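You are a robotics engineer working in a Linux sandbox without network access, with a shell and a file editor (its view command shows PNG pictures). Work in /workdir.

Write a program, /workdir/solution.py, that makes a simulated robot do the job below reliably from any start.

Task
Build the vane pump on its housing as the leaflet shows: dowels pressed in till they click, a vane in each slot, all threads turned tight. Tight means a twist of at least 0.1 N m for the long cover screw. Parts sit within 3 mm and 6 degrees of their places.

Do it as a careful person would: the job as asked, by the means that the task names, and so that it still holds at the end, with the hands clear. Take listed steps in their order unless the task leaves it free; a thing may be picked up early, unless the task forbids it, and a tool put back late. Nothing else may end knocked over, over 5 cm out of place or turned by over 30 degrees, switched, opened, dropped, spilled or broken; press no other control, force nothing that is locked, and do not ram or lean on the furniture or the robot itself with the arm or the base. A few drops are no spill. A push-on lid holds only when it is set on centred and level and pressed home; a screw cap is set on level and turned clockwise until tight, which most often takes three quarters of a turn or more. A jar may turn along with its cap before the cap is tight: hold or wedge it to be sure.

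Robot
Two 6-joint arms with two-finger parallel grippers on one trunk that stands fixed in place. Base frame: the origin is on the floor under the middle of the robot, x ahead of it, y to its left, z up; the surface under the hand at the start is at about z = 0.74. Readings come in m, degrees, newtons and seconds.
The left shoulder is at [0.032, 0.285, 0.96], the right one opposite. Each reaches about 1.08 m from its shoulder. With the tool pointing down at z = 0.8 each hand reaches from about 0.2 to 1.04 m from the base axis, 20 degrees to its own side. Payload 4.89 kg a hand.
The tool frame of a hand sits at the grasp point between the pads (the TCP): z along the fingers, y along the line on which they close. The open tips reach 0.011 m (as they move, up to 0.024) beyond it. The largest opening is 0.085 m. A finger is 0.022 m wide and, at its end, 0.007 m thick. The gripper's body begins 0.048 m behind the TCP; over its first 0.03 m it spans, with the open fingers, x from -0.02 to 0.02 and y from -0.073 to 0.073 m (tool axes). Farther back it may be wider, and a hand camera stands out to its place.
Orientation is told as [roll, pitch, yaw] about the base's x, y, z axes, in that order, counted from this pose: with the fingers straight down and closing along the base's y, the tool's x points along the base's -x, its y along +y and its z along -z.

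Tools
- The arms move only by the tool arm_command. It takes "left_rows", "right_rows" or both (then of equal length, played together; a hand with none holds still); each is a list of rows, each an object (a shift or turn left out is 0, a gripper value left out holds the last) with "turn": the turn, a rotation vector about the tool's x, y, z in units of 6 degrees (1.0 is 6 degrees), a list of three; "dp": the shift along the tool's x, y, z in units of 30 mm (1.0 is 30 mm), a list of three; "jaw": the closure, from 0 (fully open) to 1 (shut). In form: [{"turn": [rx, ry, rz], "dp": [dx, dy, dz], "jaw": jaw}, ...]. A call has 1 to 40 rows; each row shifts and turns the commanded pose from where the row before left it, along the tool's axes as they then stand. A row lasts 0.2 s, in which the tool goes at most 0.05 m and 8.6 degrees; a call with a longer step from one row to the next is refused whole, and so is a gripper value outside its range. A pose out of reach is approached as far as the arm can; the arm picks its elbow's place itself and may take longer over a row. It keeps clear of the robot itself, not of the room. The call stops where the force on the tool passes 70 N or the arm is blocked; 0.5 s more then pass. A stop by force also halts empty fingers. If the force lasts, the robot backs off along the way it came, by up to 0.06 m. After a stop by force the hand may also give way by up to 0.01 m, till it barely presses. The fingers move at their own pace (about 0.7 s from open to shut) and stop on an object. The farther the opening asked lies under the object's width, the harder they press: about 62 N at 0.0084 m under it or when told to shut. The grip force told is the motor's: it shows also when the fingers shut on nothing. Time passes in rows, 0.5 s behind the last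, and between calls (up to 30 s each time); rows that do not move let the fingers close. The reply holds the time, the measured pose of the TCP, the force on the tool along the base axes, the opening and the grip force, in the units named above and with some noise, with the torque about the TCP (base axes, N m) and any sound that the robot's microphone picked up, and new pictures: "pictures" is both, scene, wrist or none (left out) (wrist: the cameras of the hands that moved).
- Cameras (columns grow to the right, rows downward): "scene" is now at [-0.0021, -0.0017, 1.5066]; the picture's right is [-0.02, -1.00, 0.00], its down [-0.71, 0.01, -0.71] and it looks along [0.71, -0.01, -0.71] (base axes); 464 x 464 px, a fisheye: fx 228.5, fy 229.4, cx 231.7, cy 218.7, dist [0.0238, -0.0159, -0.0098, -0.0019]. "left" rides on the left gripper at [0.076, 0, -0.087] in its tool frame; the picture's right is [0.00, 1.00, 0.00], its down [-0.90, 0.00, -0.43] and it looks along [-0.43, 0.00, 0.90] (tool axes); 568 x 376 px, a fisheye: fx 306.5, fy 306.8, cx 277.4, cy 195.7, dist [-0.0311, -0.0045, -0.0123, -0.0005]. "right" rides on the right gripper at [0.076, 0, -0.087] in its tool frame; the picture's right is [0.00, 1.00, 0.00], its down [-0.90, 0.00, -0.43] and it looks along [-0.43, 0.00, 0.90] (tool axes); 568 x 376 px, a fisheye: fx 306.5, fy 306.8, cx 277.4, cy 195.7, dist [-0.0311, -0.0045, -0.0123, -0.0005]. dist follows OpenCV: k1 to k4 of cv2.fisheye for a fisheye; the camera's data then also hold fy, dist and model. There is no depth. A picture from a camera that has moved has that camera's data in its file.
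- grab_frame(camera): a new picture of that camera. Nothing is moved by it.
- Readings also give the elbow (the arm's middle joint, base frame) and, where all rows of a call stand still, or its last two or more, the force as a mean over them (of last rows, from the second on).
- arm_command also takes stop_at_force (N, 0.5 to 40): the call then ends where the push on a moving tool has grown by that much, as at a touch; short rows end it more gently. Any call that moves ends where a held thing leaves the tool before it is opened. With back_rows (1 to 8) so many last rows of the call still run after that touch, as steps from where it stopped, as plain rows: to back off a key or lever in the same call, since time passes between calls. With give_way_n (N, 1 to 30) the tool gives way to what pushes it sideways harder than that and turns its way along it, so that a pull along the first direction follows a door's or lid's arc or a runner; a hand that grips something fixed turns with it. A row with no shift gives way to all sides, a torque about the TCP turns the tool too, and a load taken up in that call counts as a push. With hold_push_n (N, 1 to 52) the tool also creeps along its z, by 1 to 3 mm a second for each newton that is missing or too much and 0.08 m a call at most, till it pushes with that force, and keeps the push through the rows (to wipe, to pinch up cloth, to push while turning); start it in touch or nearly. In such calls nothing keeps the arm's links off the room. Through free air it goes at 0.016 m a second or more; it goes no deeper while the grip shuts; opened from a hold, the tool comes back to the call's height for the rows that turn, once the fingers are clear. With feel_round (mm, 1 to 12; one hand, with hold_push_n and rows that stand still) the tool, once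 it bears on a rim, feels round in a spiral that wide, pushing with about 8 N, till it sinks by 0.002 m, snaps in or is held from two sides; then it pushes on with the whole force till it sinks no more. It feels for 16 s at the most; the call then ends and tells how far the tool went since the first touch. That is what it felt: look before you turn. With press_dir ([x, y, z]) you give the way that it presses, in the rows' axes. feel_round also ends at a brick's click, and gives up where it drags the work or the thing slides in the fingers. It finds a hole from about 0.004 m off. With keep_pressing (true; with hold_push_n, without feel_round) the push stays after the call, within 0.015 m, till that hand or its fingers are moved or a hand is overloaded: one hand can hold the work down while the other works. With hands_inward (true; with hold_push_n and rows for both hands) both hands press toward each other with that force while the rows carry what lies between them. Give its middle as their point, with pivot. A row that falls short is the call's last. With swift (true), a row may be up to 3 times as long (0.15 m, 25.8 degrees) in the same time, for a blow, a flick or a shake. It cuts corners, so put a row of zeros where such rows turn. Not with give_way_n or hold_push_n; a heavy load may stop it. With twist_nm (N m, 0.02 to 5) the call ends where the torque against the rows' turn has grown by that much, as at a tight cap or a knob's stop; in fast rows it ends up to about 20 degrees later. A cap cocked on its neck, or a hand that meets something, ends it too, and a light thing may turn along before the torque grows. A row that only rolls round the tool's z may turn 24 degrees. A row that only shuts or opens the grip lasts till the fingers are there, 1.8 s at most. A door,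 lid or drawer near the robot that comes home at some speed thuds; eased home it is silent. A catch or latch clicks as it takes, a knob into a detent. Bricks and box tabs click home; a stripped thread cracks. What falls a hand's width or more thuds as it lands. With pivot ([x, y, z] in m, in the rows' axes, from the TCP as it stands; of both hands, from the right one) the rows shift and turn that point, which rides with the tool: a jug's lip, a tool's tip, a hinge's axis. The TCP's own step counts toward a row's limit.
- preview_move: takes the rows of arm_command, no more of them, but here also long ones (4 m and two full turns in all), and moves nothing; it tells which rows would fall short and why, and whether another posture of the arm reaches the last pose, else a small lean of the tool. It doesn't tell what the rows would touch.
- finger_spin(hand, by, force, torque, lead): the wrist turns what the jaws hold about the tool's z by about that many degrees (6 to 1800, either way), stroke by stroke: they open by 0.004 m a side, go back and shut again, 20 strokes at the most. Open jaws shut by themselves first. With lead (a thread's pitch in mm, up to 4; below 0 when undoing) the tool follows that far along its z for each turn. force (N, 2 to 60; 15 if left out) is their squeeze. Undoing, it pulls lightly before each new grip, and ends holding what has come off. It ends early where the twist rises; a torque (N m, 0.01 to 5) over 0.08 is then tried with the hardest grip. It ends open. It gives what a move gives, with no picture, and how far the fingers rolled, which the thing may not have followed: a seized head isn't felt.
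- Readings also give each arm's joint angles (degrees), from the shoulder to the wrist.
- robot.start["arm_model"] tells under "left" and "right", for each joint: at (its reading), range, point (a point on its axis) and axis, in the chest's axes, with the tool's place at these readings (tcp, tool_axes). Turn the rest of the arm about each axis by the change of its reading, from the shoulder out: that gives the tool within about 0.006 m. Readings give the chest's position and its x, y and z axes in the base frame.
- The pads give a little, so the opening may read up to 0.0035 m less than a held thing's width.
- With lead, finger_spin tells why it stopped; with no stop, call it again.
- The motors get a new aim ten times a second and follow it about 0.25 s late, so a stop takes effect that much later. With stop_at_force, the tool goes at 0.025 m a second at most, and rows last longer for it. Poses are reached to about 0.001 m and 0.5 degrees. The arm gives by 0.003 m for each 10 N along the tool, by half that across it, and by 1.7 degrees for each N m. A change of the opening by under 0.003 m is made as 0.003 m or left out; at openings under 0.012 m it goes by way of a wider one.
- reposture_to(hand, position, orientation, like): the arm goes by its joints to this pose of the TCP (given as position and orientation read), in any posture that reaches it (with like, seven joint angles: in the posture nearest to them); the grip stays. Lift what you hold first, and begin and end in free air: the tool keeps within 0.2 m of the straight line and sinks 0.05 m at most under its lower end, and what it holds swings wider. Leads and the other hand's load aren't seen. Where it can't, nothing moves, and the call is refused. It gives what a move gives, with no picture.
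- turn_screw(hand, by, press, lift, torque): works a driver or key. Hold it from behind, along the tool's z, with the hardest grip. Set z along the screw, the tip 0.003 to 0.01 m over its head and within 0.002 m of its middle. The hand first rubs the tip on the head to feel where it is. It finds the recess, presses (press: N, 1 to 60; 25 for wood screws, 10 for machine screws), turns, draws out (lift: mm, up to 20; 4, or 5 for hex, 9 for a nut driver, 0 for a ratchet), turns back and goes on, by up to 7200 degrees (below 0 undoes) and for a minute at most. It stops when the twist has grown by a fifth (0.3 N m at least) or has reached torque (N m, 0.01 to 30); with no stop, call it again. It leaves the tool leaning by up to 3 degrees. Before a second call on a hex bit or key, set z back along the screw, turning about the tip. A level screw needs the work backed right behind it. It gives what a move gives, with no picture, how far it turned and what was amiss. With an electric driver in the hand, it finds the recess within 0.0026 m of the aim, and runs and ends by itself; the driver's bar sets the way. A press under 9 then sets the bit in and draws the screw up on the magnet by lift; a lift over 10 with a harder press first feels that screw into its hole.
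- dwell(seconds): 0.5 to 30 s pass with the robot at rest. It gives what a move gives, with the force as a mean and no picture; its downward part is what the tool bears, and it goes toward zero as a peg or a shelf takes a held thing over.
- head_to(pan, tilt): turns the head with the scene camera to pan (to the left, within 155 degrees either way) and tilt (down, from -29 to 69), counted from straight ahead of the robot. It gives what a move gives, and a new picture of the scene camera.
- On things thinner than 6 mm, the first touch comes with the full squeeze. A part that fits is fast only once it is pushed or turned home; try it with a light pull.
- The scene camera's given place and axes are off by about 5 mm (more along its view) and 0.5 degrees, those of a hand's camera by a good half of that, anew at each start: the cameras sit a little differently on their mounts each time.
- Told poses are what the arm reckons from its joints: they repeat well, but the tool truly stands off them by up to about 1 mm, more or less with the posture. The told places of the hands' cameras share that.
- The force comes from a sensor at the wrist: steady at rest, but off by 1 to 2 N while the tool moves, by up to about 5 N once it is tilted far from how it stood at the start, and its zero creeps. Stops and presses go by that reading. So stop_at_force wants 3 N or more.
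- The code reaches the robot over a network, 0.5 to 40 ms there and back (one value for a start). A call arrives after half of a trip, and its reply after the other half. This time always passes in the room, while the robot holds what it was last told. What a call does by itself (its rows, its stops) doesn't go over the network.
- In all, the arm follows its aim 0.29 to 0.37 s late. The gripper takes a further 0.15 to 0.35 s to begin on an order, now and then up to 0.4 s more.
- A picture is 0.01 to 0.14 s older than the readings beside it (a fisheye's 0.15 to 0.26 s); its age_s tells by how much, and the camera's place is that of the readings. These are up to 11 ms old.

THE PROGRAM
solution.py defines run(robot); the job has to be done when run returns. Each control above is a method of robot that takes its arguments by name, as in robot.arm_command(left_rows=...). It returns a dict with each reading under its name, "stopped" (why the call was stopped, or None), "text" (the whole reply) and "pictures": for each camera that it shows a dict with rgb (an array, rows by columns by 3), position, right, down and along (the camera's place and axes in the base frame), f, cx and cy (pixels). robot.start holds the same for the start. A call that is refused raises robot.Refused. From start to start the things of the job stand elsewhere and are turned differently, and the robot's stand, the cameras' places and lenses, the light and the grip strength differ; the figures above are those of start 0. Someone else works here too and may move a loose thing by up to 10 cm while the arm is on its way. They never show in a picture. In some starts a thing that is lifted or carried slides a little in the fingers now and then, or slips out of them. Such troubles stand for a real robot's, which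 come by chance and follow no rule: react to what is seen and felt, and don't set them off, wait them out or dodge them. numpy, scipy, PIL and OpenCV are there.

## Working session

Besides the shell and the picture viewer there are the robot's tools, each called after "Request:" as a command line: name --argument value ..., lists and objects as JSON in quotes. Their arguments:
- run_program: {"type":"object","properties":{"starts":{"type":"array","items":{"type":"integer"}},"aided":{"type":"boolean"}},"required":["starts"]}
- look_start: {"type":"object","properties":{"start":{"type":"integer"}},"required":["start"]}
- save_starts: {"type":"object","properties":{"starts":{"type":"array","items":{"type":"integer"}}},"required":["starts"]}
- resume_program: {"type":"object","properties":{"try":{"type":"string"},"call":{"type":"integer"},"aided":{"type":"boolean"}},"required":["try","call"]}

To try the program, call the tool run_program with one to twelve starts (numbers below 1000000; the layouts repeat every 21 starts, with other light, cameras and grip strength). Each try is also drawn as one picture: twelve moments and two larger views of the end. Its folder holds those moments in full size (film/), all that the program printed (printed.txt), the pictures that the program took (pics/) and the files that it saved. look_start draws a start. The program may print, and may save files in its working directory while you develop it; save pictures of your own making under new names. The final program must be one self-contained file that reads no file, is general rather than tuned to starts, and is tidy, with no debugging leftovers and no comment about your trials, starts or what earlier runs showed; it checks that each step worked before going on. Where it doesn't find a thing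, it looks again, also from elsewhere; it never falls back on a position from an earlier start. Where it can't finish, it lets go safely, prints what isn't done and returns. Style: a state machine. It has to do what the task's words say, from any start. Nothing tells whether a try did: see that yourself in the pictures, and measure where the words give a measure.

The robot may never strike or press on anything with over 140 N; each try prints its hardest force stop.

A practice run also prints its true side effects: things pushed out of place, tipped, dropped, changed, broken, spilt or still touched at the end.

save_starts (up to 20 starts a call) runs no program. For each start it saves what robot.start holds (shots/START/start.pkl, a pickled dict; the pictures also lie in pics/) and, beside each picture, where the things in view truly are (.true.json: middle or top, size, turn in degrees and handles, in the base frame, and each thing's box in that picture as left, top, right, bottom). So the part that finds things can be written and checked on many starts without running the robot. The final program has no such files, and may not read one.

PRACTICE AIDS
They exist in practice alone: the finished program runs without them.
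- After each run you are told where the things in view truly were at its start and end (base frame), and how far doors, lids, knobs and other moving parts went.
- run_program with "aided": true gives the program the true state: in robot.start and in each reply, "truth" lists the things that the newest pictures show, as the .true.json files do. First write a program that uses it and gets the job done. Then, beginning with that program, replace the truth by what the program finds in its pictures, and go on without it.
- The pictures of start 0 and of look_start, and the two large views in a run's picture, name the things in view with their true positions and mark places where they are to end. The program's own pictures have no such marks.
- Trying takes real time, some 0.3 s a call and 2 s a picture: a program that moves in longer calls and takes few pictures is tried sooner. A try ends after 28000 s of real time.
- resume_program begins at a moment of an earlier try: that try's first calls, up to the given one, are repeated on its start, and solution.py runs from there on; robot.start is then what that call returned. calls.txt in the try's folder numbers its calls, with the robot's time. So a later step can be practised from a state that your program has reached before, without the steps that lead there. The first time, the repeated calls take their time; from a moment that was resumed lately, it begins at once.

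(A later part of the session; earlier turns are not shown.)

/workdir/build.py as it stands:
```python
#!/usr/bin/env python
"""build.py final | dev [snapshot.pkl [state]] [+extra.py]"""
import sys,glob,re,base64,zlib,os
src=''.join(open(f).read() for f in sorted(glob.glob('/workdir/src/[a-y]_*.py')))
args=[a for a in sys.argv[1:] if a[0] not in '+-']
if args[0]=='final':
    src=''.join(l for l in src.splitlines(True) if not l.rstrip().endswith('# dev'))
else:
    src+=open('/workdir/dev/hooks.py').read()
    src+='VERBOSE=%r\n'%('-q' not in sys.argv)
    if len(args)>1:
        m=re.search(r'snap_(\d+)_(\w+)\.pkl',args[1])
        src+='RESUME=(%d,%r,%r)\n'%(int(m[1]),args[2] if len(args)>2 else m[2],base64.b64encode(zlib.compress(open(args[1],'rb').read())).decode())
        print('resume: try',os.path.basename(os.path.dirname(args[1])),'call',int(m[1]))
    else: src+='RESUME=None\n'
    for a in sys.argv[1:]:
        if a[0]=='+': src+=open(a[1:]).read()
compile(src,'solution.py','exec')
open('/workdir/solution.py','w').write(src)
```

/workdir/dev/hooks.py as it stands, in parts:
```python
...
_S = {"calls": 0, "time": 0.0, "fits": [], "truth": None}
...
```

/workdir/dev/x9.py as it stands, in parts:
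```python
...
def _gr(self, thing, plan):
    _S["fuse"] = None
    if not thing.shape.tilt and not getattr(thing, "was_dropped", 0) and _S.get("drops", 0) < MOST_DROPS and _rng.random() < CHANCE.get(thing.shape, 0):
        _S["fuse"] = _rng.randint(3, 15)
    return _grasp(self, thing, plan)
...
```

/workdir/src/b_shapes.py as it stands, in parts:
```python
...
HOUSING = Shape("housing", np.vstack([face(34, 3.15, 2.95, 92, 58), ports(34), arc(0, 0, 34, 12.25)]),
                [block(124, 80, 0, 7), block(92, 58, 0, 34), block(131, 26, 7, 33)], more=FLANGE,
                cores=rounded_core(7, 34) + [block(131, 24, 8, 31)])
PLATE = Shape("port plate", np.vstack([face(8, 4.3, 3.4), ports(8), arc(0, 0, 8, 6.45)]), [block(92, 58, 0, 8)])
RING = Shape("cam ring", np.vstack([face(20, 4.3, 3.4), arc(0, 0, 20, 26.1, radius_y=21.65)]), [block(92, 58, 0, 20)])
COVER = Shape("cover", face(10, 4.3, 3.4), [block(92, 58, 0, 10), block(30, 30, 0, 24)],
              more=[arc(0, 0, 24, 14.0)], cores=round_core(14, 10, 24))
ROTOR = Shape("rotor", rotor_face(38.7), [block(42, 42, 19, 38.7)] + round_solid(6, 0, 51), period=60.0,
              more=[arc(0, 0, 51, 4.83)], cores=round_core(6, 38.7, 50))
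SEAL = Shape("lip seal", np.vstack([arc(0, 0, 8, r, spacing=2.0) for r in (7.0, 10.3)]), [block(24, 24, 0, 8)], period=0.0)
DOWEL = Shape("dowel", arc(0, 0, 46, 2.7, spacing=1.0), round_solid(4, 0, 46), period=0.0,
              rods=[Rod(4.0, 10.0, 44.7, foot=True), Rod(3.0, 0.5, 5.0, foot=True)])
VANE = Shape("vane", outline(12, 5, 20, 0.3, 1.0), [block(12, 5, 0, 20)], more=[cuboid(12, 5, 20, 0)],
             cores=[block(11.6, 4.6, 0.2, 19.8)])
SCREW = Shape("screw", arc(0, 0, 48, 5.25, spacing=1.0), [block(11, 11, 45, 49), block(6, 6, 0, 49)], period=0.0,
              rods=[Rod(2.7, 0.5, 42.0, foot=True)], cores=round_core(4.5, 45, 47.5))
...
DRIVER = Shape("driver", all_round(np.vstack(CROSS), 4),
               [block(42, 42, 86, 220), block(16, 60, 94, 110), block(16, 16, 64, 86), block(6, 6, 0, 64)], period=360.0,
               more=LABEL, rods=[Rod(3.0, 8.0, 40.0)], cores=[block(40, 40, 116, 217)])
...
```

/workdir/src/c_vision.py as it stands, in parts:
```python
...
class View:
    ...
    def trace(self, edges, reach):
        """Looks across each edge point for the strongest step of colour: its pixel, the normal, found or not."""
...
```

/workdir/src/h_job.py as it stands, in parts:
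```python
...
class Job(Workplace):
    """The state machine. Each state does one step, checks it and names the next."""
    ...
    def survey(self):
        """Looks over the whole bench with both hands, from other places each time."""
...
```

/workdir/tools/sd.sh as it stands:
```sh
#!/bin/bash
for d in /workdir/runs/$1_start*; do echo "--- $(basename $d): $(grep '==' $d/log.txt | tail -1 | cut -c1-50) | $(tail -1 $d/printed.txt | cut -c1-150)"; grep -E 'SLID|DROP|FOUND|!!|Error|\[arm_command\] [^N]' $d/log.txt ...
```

```bash
cd /workdir; cat > dev/p.py <<'E'
MOST_DROPS=1; CHANCE={DRIVER:1}; SLIDES={}; FUSE=(13,13)
E
sed -i 's/_rng.randint(3, 15)/_rng.randint(*FUSE)/' dev/x9.py
cat > dev/x12.py <<'E'
def _fs(self):
    arm = self.arms[1]
    self.robot.dwell(seconds=2); self.robot.grab_frame(camera="scene")
    trace(str([(t["name"], t["centre"], t["yaw"], t["tilt"], t["size"]) for t in _S["truth"] if "driver" in t["name"] or "bar" in t["name"]]))
    self.survey()
    return "done"
Job.find_stray = _fs
E
./build.py dev runs/043_start30/snap_0410_tighten.pkl +dev/p.py +dev/x9.py +dev/x12.py
```

```text
resume: try 043_start30 call 410
```

Request:
resume_program --try "043_start30" --call 410 --aided true

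```text
start 30: the program ran to its end; ended at 742 s after 11 calls; force stops 0; side effects: none; picture: runs/046_start30/film.png
truly, at the start (base frame, m): vane pump housing middle [0.779, -0.058, 0.757], turned -59.0 degrees; lip seal middle [0.773, 0.107, 0.744], turned -157.0 degrees; bronze port plate middle [0.917, 0.007, 0.744], turned 50.0 degrees; cam ring middle [0.834, 0.401, 0.75], turned -144.0 degrees; slotted rotor middle [1.014, 0.345, 0.765], turned -19.0 degrees; carbon vane middle [0.89, -0.18, 0.754], turned 0.0 degrees; carbon vane middle [0.89, -0.22, 0.754], turned 0.0 degrees; carbon vane middle [0.89, -0.26, 0.754], turned 0.0 degrees; carbon vane middle [0.93, -0.18, 0.754], turned 0.0 degrees; carbon vane middle [0.93, -0.22, 0.754], turned 0.0 degrees; carbon vane middle [0.93, -0.26, 0.754], turned 0.0 degrees; vane pump cover middle [0.779, -0.268, 0.752], turned 101.0 degrees; stepped dowel middle [0.92, 0.258, 0.776], turned -90.0 degrees; stepped dowel middle [0.92, 0.224, 0.776], turned -90.0 degrees; long cover screw middle [0.92, -0.33, 0.768], turned -90.0 degrees; long cover screw middle [0.92, -0.37, 0.768], turned -90.0 degrees
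truly, at the end (base frame, m): vane pump housing middle [0.74, -0.05, 0.757], turned -90.0 degrees; bronze port plate middle [0.74, -0.051, 0.778], turned 90.0 degrees; cam ring middle [0.741, -0.05, 0.792], turned 90.0 degrees; vane pump cover middle [0.74, -0.05, 0.814], turned -90.0 degrees; long cover screw middle [0.736, -0.013, 0.798], turned -60.0 degrees; long cover screw middle [0.744, -0.087, 0.798], turned -59.0 degrees; electric cross screwdriver shaft middle [0.945, -0.299, 0.773], turned to -0.0 degrees (shut 0.0, open 360.0); way bar (green end pushed in: it drives in; red: o middle [0.989, -0.268, 0.769], slid to 0.005 (shut -0.005, open 0.005); electric cross screwdriver middle [1.035, -0.247, 0.765], turned 30.0 degrees
truly, parts that move: way bar (green end pushed in: it drives in; red: o slides from -5 (shut) to 5 (open) mm: 5 at the start, 5 to 5 on the way, 5 at the end; electric cross screwdriver shaft turns from 0 (shut) to 360 (open) degrees: -0 at the start, -0 to -0 on the way, -0 at the end
tighten: the driver has left the fingers
EXC KeyError('yaw')
```

```bash
cd /workdir; cat > dev/p.py <<'E'
MOST_DROPS=5; CHANCE={HOUSING:.1,SEAL:.35,DOWEL:.25,PLATE:.2,RING:.2,ROTOR:.3,VANE:.2,COVER:.25,SCREW:.5}; SLIDES={}; FUSE=(3,18)
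E
./build.py dev +dev/p.py +dev/x9.py
```

```text
(no output)
```

Request:
run_program --starts '[1,4,7,10,14,17]' --aided true

```text
start 1: the program ran to its end; ended at 1607 s after 777 calls; force stops 0; side effects: none; picture: runs/047_start1/film.png
truly, at the start (base frame, m): vane pump housing middle [0.714, 0.054, 0.757], turned 23.0 degrees; lip seal middle [0.947, 0.214, 0.744], turned -56.0 degrees; bronze port plate middle [0.783, 0.338, 0.744], turned 126.0 degrees; cam ring middle [0.931, 0.05, 0.75], turned -85.0 degrees; slotted rotor middle [0.822, 0.218, 0.765], turned 171.0 degrees; carbon vane middle [0.84, -0.13, 0.754], turned 0.0 degrees; carbon vane middle [0.84, -0.17, 0.754], turned 0.0 degrees; carbon vane middle [0.84, -0.21, 0.754], turned 0.0 degrees; carbon vane middle [0.88, -0.13, 0.754], turned 0.0 degrees; carbon vane middle [0.88, -0.17, 0.754], turned 0.0 degrees; carbon vane middle [0.88, -0.21, 0.754], turned 0.0 degrees; vane pump cover middle [0.747, -0.272, 0.752], turned -33.0 degrees; stepped dowel middle [0.87, 0.308, 0.776], turned -90.0 degrees; stepped dowel middle [0.87, 0.274, 0.776], turned -90.0 degrees; long cover screw middle [0.87, -0.28, 0.768], turned -90.0 degrees; long cover screw middle [0.87, -0.32, 0.768], turned -90.0 degrees
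truly, at the end (base frame, m): vane pump housing middle [0.69, -0.051, 0.757], turned 89.0 degrees; bronze port plate middle [0.691, -0.051, 0.778], turned 89.0 degrees; cam ring middle [0.691, -0.051, 0.792], turned -91.0 degrees; vane pump cover middle [0.691, -0.051, 0.814], turned 89.0 degrees; long cover screw middle [0.687, -0.014, 0.798], turned -153.0 degrees; long cover screw middle [0.867, -0.36, 0.744], turned -34.0 degrees; electric cross screwdriver middle [0.853, -0.422, 0.899], turned -143.0 degrees; way bar (green end pushed in: it drives in; red: o middle [0.849, -0.417, 0.849], slid to 0.005 (shut -0.005, open 0.005)
truly, parts that move: electric cross screwdriver shaft turns from 0 (shut) to 360 (open) degrees: 0 at the start, -1084.8 to 0 on the way, -1084.8 at the end; way bar (green end pushed in: it drives in; red: o slides from -5 (shut) to 5 (open) mm: 5 at the start, 5 to 5 on the way, 5 at the end
set_vane: the vane has left the fingers
stand_up: the toppled vane is not between the fingers
set_vane: the vane has left the fingers
set_cover: the cover has left the fingers
set_cover: the cover has left the fingers
set_screw: the screw has left the fingers
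set_screw: the screw has left the fingers
stand_up: no grip gets at the toppled screw
stand_up: no grip gets at the toppled screw
stand_up: no grip gets at the toppled screw
stand_up: no grip gets at the toppled screw
stand_up: no grip gets at the toppled screw
stand_up: no grip gets at the toppled screw
Not done: 1 x screw not built in; screw not fast

start 4: the program ran to its end; ended at 1445 s after 737 calls; force stops 0; side effects: none; picture: runs/047_start4/film.png
truly, at the start (base frame, m): vane pump housing middle [0.705, 0.167, 0.757], turned -22.0 degrees; lip seal middle [0.652, -0.041, 0.744], turned 88.0 degrees; bronze port plate middle [0.758, 0.298, 0.744], turned 150.0 degrees; cam ring middle [0.923, 0.087, 0.75], turned 150.0 degrees; slotted rotor middle [0.883, 0.28, 0.765], turned -61.0 degrees; carbon vane middle [0.84, -0.03, 0.754], turned 0.0 degrees; carbon vane middle [0.84, -0.07, 0.754], turned 0.0 degrees; carbon vane middle [0.84, -0.11, 0.754], turned 0.0 degrees; carbon vane middle [0.88, -0.03, 0.754], turned 0.0 degrees; carbon vane middle [0.88, -0.07, 0.754], turned 0.0 degrees; carbon vane middle [0.88, -0.11, 0.754], turned 0.0 degrees; vane pump cover middle [0.747, -0.002, 0.752], turned 7.0 degrees; stepped dowel middle [0.87, 0.408, 0.776], turned -90.0 degrees; stepped dowel middle [0.87, 0.374, 0.776], turned -90.0 degrees; long cover screw middle [0.87, -0.18, 0.768], turned -90.0 degrees; long cover screw middle [0.87, -0.22, 0.768], turned -90.0 degrees
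truly, at the end (base frame, m): vane pump housing middle [0.67, -0.141, 0.757], turned -92.0 degrees; bronze port plate middle [0.67, -0.141, 0.778], turned 88.0 degrees; cam ring middle [0.67, -0.141, 0.792], turned 88.0 degrees; slotted rotor middle [0.67, -0.141, 0.788], turned -92.0 degrees; carbon vane middle [0.658, -0.148, 0.792], turned 28.0 degrees; carbon vane middle [0.658, -0.134, 0.792], turned -32.0 degrees; carbon vane middle [0.67, -0.155, 0.792], turned 88.0 degrees; carbon vane middle [0.671, -0.127, 0.792], turned -91.0 degrees; carbon vane middle [0.683, -0.149, 0.792], turned 148.0 degrees; carbon vane middle [0.684, -0.134, 0.792], turned 28.0 degrees; vane pump cover middle [0.67, -0.141, 0.814], turned 88.0 degrees; stepped dowel middle [0.653, -0.175, 0.787], turned -137.0 degrees; stepped dowel middle [0.687, -0.108, 0.787], turned -145.0 degrees; long cover screw middle [0.667, -0.104, 0.792], turned -25.0 degrees; long cover screw middle [0.673, -0.178, 0.792], turned -114.0 degrees; electric cross screwdriver middle [0.847, -0.318, 0.899], turned 0.0 degrees
truly, parts that move: way bar (green end pushed in: it drives in; red: o slides from -5 (shut) to 5 (open) mm: 5 at the start, 5 to 5 on the way, 5 at the end; electric cross screwdriver shaft turns from 0 (shut) to 360 (open) degrees: 0 at the start, -1263.7 to 0 on the way, -1263.7 at the end
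set_dowel: the dowel has left the fingers
set_rotor: the rotor has left the fingers
find_stray: the rotor is not found
set_vane: the vane has left the fingers
set_screw: the screw has left the fingers
set_screw: the screw has left the fingers
The pump is built.

start 7: the program ran to its end; ended at 1515 s after 720 calls; force stops 0; side effects: none; picture: runs/047_start7/film.png
truly, at the start (base frame, m): vane pump housing middle [0.905, -0.055, 0.757], turned -57.0 degrees; lip seal middle [0.91, 0.071, 0.744], turned -67.0 degrees; bronze port plate middle [0.802, 0.309, 0.744], turned 117.0 degrees; cam ring middle [0.788, 0.094, 0.75], turned -26.0 degrees; slotted rotor middle [0.96, 0.145, 0.765], turned -141.0 degrees; carbon vane middle [0.89, -0.22, 0.754], turned 0.0 degrees; carbon vane middle [0.89, -0.26, 0.754], turned 0.0 degrees; carbon vane middle [0.93, -0.26, 0.754], turned 0.0 degrees; vane pump cover middle [0.749, -0.28, 0.752], turned -144.0 degrees; stepped dowel middle [0.92, 0.258, 0.776], turned -90.0 degrees; stepped dowel middle [0.92, 0.224, 0.776], turned -90.0 degrees; long cover screw middle [0.92, -0.33, 0.768], turned -90.0 degrees; long cover screw middle [0.92, -0.37, 0.768], turned -90.0 degrees; electric cross screwdriver middle [0.9, -0.471, 0.899], turned 0.0 degrees
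truly, at the end (base frame, m): vane pump housing middle [0.742, -0.051, 0.757], turned -90.0 degrees; bronze port plate middle [0.742, -0.051, 0.778], turned 90.0 degrees; cam ring middle [0.742, -0.051, 0.792], turned -90.0 degrees; vane pump cover middle [0.742, -0.051, 0.814], turned -90.0 degrees; long cover screw middle [0.738, -0.014, 0.792], turned 56.0 degrees; electric cross screwdriver middle [0.903, -0.472, 0.899], turned 1.0 degrees; way bar (green end pushed in: it drives in; red: o middle [0.902, -0.476, 0.848], slid to 0.005 (shut -0.005, open 0.005)
truly, parts that move: way bar (green end pushed in: it drives in; red: o slides from -5 (shut) to 5 (open) mm: 5 at the start, 5 to 5 on the way, 5 at the end; electric cross screwdriver shaft turns from 0 (shut) to 360 (open) degrees: 0 at the start, -4436.5 to 0 on the way, -4436.5 at the end
set_rotor: the rotor has left the fingers
set_vane: the vane has left the fingers
set_vane: the vane has left the fingers
set_vane: the vane has left the fingers
set_screw: the screw has left the fingers
set_screw: the screw has left the fingers
The pump is built.

start 10: the program ran to its end; ended at 1255 s after 625 calls; force stops 1, the hardest at 70 N; side effects: none; picture: runs/047_start10/film.png
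truly, at the start (base frame, m): vane pump housing middle [0.758, -0.033, 0.757], turned 12.0 degrees; lip seal middle [0.787, -0.132, 0.744], turned 159.0 degrees; bronze port plate middle [0.936, 0.002, 0.744], turned -148.0 degrees; cam ring middle [0.941, 0.126, 0.75], turned -100.0 degrees; slotted rotor middle [0.805, 0.276, 0.765], turned -153.0 degrees; vane pump cover middle [0.74, -0.296, 0.752], turned 158.0 degrees; stepped dowel middle [0.92, 0.258, 0.776], turned -90.0 degrees; stepped dowel middle [0.92, 0.224, 0.776], turned -90.0 degrees; long cover screw middle [0.92, -0.33, 0.768], turned -90.0 degrees; long cover screw middle [0.92, -0.37, 0.768], turned -90.0 degrees; electric cross screwdriver middle [0.9, -0.471, 0.899], turned 0.0 degrees; way bar (green end pushed in: it drives in; red: o middle [0.9, -0.475, 0.848], slid to 0.005 (shut -0.005, open 0.005); electric cross screwdriver shaft middle [0.9, -0.47, 0.795], turned to 0.0 degrees (shut 0.0, open 360.0)
truly, at the end (base frame, m): vane pump housing middle [0.731, -0.029, 0.757], turned 89.0 degrees; bronze port plate middle [0.732, -0.029, 0.778], turned -91.0 degrees; cam ring middle [0.732, -0.029, 0.792], turned -91.0 degrees; slotted rotor middle [0.732, -0.029, 0.788], turned 90.0 degrees; carbon vane middle [0.719, -0.037, 0.792], turned 30.0 degrees; carbon vane middle [0.719, -0.022, 0.792], turned -30.0 degrees; carbon vane middle [0.732, -0.044, 0.792], turned 90.0 degrees; carbon vane middle [0.744, -0.022, 0.792], turned 30.0 degrees; carbon vane middle [0.732, -0.015, 0.792], turned -90.0 degrees; carbon vane middle [0.745, -0.037, 0.792], turned -30.0 degrees; vane pump cover middle [0.732, -0.029, 0.814], turned -91.0 degrees; stepped dowel middle [0.715, -0.063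, 0.787], turned -105.0 degrees; stepped dowel middle [0.748, 0.005, 0.788], turned -105.0 degrees; long cover screw middle [0.728, 0.008, 0.792], turned -63.0 degrees; long cover screw middle [0.735, -0.066, 0.792], turned -82.0 degrees; electric cross screwdriver middle [0.901, -0.472, 0.899], turned -1.0 degrees
truly, parts that move: way bar (green end pushed in: it drives in; red: o slides from -5 (shut) to 5 (open) mm: 5 at the start, 5 to 5 on the way, 5 at the end; electric cross screwdriver shaft turns from 0 (shut) to 360 (open) degrees: 0 at the start, 0 to 0 on the way, 0 at the end
set_rotor: the rotor has left the fingers
set_vane: the vane has left the fingers
set_vane: the vane has left the fingers
set_vane: the vane has left the fingers
set_screw: the screw has left the fingers
The pump is built.

start 14: the program ran to its end; ended at 1055 s after 569 calls; force stops 0; side effects: none; picture: runs/047_start14/film.png
truly, at the start (base frame, m): vane pump housing middle [0.863, -0.022, 0.757], turned -91.0 degrees; lip seal middle [0.969, 0.159, 0.744], turned 130.0 degrees; bronze port plate middle [0.758, 0.085, 0.744], turned -176.0 degrees; cam ring middle [0.883, 0.129, 0.75], turned 92.0 degrees; slotted rotor middle [0.693, 0.287, 0.765], turned 47.0 degrees; carbon vane middle [0.84, -0.18, 0.754], turned 0.0 degrees; carbon vane middle [0.84, -0.22, 0.754], turned 0.0 degrees; carbon vane middle [0.84, -0.26, 0.754], turned 0.0 degrees; carbon vane middle [0.88, -0.18, 0.754], turned 0.0 degrees; carbon vane middle [0.88, -0.22, 0.754], turned 0.0 degrees; carbon vane middle [0.88, -0.26, 0.754], turned 0.0 degrees; vane pump cover middle [0.681, -0.041, 0.752], turned 132.0 degrees; stepped dowel middle [0.87, 0.258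, 0.776], turned -90.0 degrees; stepped dowel middle [0.87, 0.224, 0.776], turned -90.0 degrees; long cover screw middle [0.87, -0.33, 0.768], turned -90.0 degrees; long cover screw middle [0.87, -0.37, 0.768], turned -90.0 degrees
truly, at the end (base frame, m): vane pump housing middle [0.661, 0.09, 0.757], turned -90.0 degrees; bronze port plate middle [0.661, 0.09, 0.778], turned 89.0 degrees; cam ring middle [0.661, 0.09, 0.792], turned 89.0 degrees; vane pump cover middle [0.661, 0.09, 0.814], turned 89.0 degrees; stepped dowel middle [0.645, 0.056, 0.787], turned -105.0 degrees; stepped dowel middle [0.678, 0.124, 0.787], turned -90.0 degrees; long cover screw middle [0.658, 0.127, 0.792], turned -24.0 degrees; long cover screw middle [0.665, 0.053, 0.792], turned -64.0 degrees; electric cross screwdriver middle [0.847, -0.473, 0.899], turned 1.0 degrees; way bar (green end pushed in: it drives in; red: o middle [0.849, -0.476, 0.848], slid to 0.005 (shut -0.005, open 0.005)
truly, parts that move: way bar (green end pushed in: it drives in; red: o slides from -5 (shut) to 5 (open) mm: 5 at the start, 5 to 5 on the way, 5 at the end; electric cross screwdriver shaft turns from 0 (shut) to 360 (open) degrees: 0 at the start, -4421.3 to 0 on the way, -4421.3 at the end
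set_ring: the cam ring has left the fingers
set_vane: the vane has left the fingers
set_vane: the vane has left the fingers
set_screw: the screw has left the fingers
The pump is built.

start 17: the program ran to its end; ended at 826 s after 379 calls; force stops 0; side effects: none; picture: runs/047_start17/film.png
truly, at the start (base frame, m): vane pump housing middle [0.736, -0.081, 0.757], turned -99.0 degrees; lip seal middle [0.892, 0.009, 0.744], turned 95.0 degrees; bronze port plate middle [0.918, 0.142, 0.744], turned -111.0 degrees; cam ring middle [0.705, 0.281, 0.75], turned -128.0 degrees; slotted rotor middle [0.849, 0.101, 0.765], turned 129.0 degrees; carbon vane middle [0.84, -0.08, 0.754], turned 0.0 degrees; carbon vane middle [0.84, -0.12, 0.754], turned 0.0 degrees; carbon vane middle [0.84, -0.16, 0.754], turned 0.0 degrees; carbon vane middle [0.88, -0.08, 0.754], turned 0.0 degrees; carbon vane middle [0.88, -0.12, 0.754], turned 0.0 degrees; carbon vane middle [0.88, -0.16, 0.754], turned 0.0 degrees; vane pump cover middle [0.742, 0.172, 0.752], turned 7.0 degrees; stepped dowel middle [0.87, 0.358, 0.776], turned -90.0 degrees; stepped dowel middle [0.87, 0.324, 0.776], turned -90.0 degrees; long cover screw middle [0.87, -0.23, 0.768], turned -90.0 degrees; long cover screw middle [0.87, -0.27, 0.768], turned -90.0 degrees
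truly, at the end (base frame, m): vane pump housing middle [0.736, -0.082, 0.757], turned -99.0 degrees; lip seal middle [0.736, -0.082, 0.77], turned 86.0 degrees; bronze port plate middle [0.918, 0.142, 0.744], turned -111.0 degrees; cam ring middle [0.701, 0.283, 0.75], turned -122.0 degrees; slotted rotor middle [0.849, 0.101, 0.765], turned 129.0 degrees; carbon vane middle [0.84, -0.08, 0.754], turned 0.0 degrees; carbon vane middle [0.84, -0.12, 0.754], turned 0.0 degrees; carbon vane middle [0.88, -0.08, 0.754], turned 0.0 degrees; vane pump cover middle [0.742, 0.172, 0.752], turned 7.0 degrees; stepped dowel middle [0.867, 0.369, 0.779], turned -70.0 degrees; stepped dowel middle [0.757, -0.051, 0.787], turned -130.0 degrees; long cover screw middle [0.87, -0.27, 0.768], turned -90.0 degrees; electric cross screwdriver middle [0.85, -0.371, 0.899], turned 0.0 degrees; way bar (green end pushed in: it drives in; red: o middle [0.85, -0.376, 0.848], slid to 0.005 (shut -0.005, open 0.005)
truly, parts that move: way bar (green end pushed in: it drives in; red: o slides from -5 (shut) to 5 (open) mm: 5 at the start, 5 to 5 on the way, 5 at the end; electric cross screwdriver shaft turns from 0 (shut) to 360 (open) degrees: 0 at the start, 0 to 0 on the way, 0 at the end
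set_dowel: the dowel has left the fingers
find_stray: the dowel is not found
find_stray: the dowel is not found
find_stray: the cam ring has left the fingers
find_stray: the dowel is not found
find_stray: the dowel is not found
find_stray: the dowel is not found
Not done: 1 x dowel not built in; 1 x port plate not built in; 1 x cam ring not built in; 1 x rotor not built in; 6 x vane not built in; 1 x cover not built in; 2 x screw not built in
```

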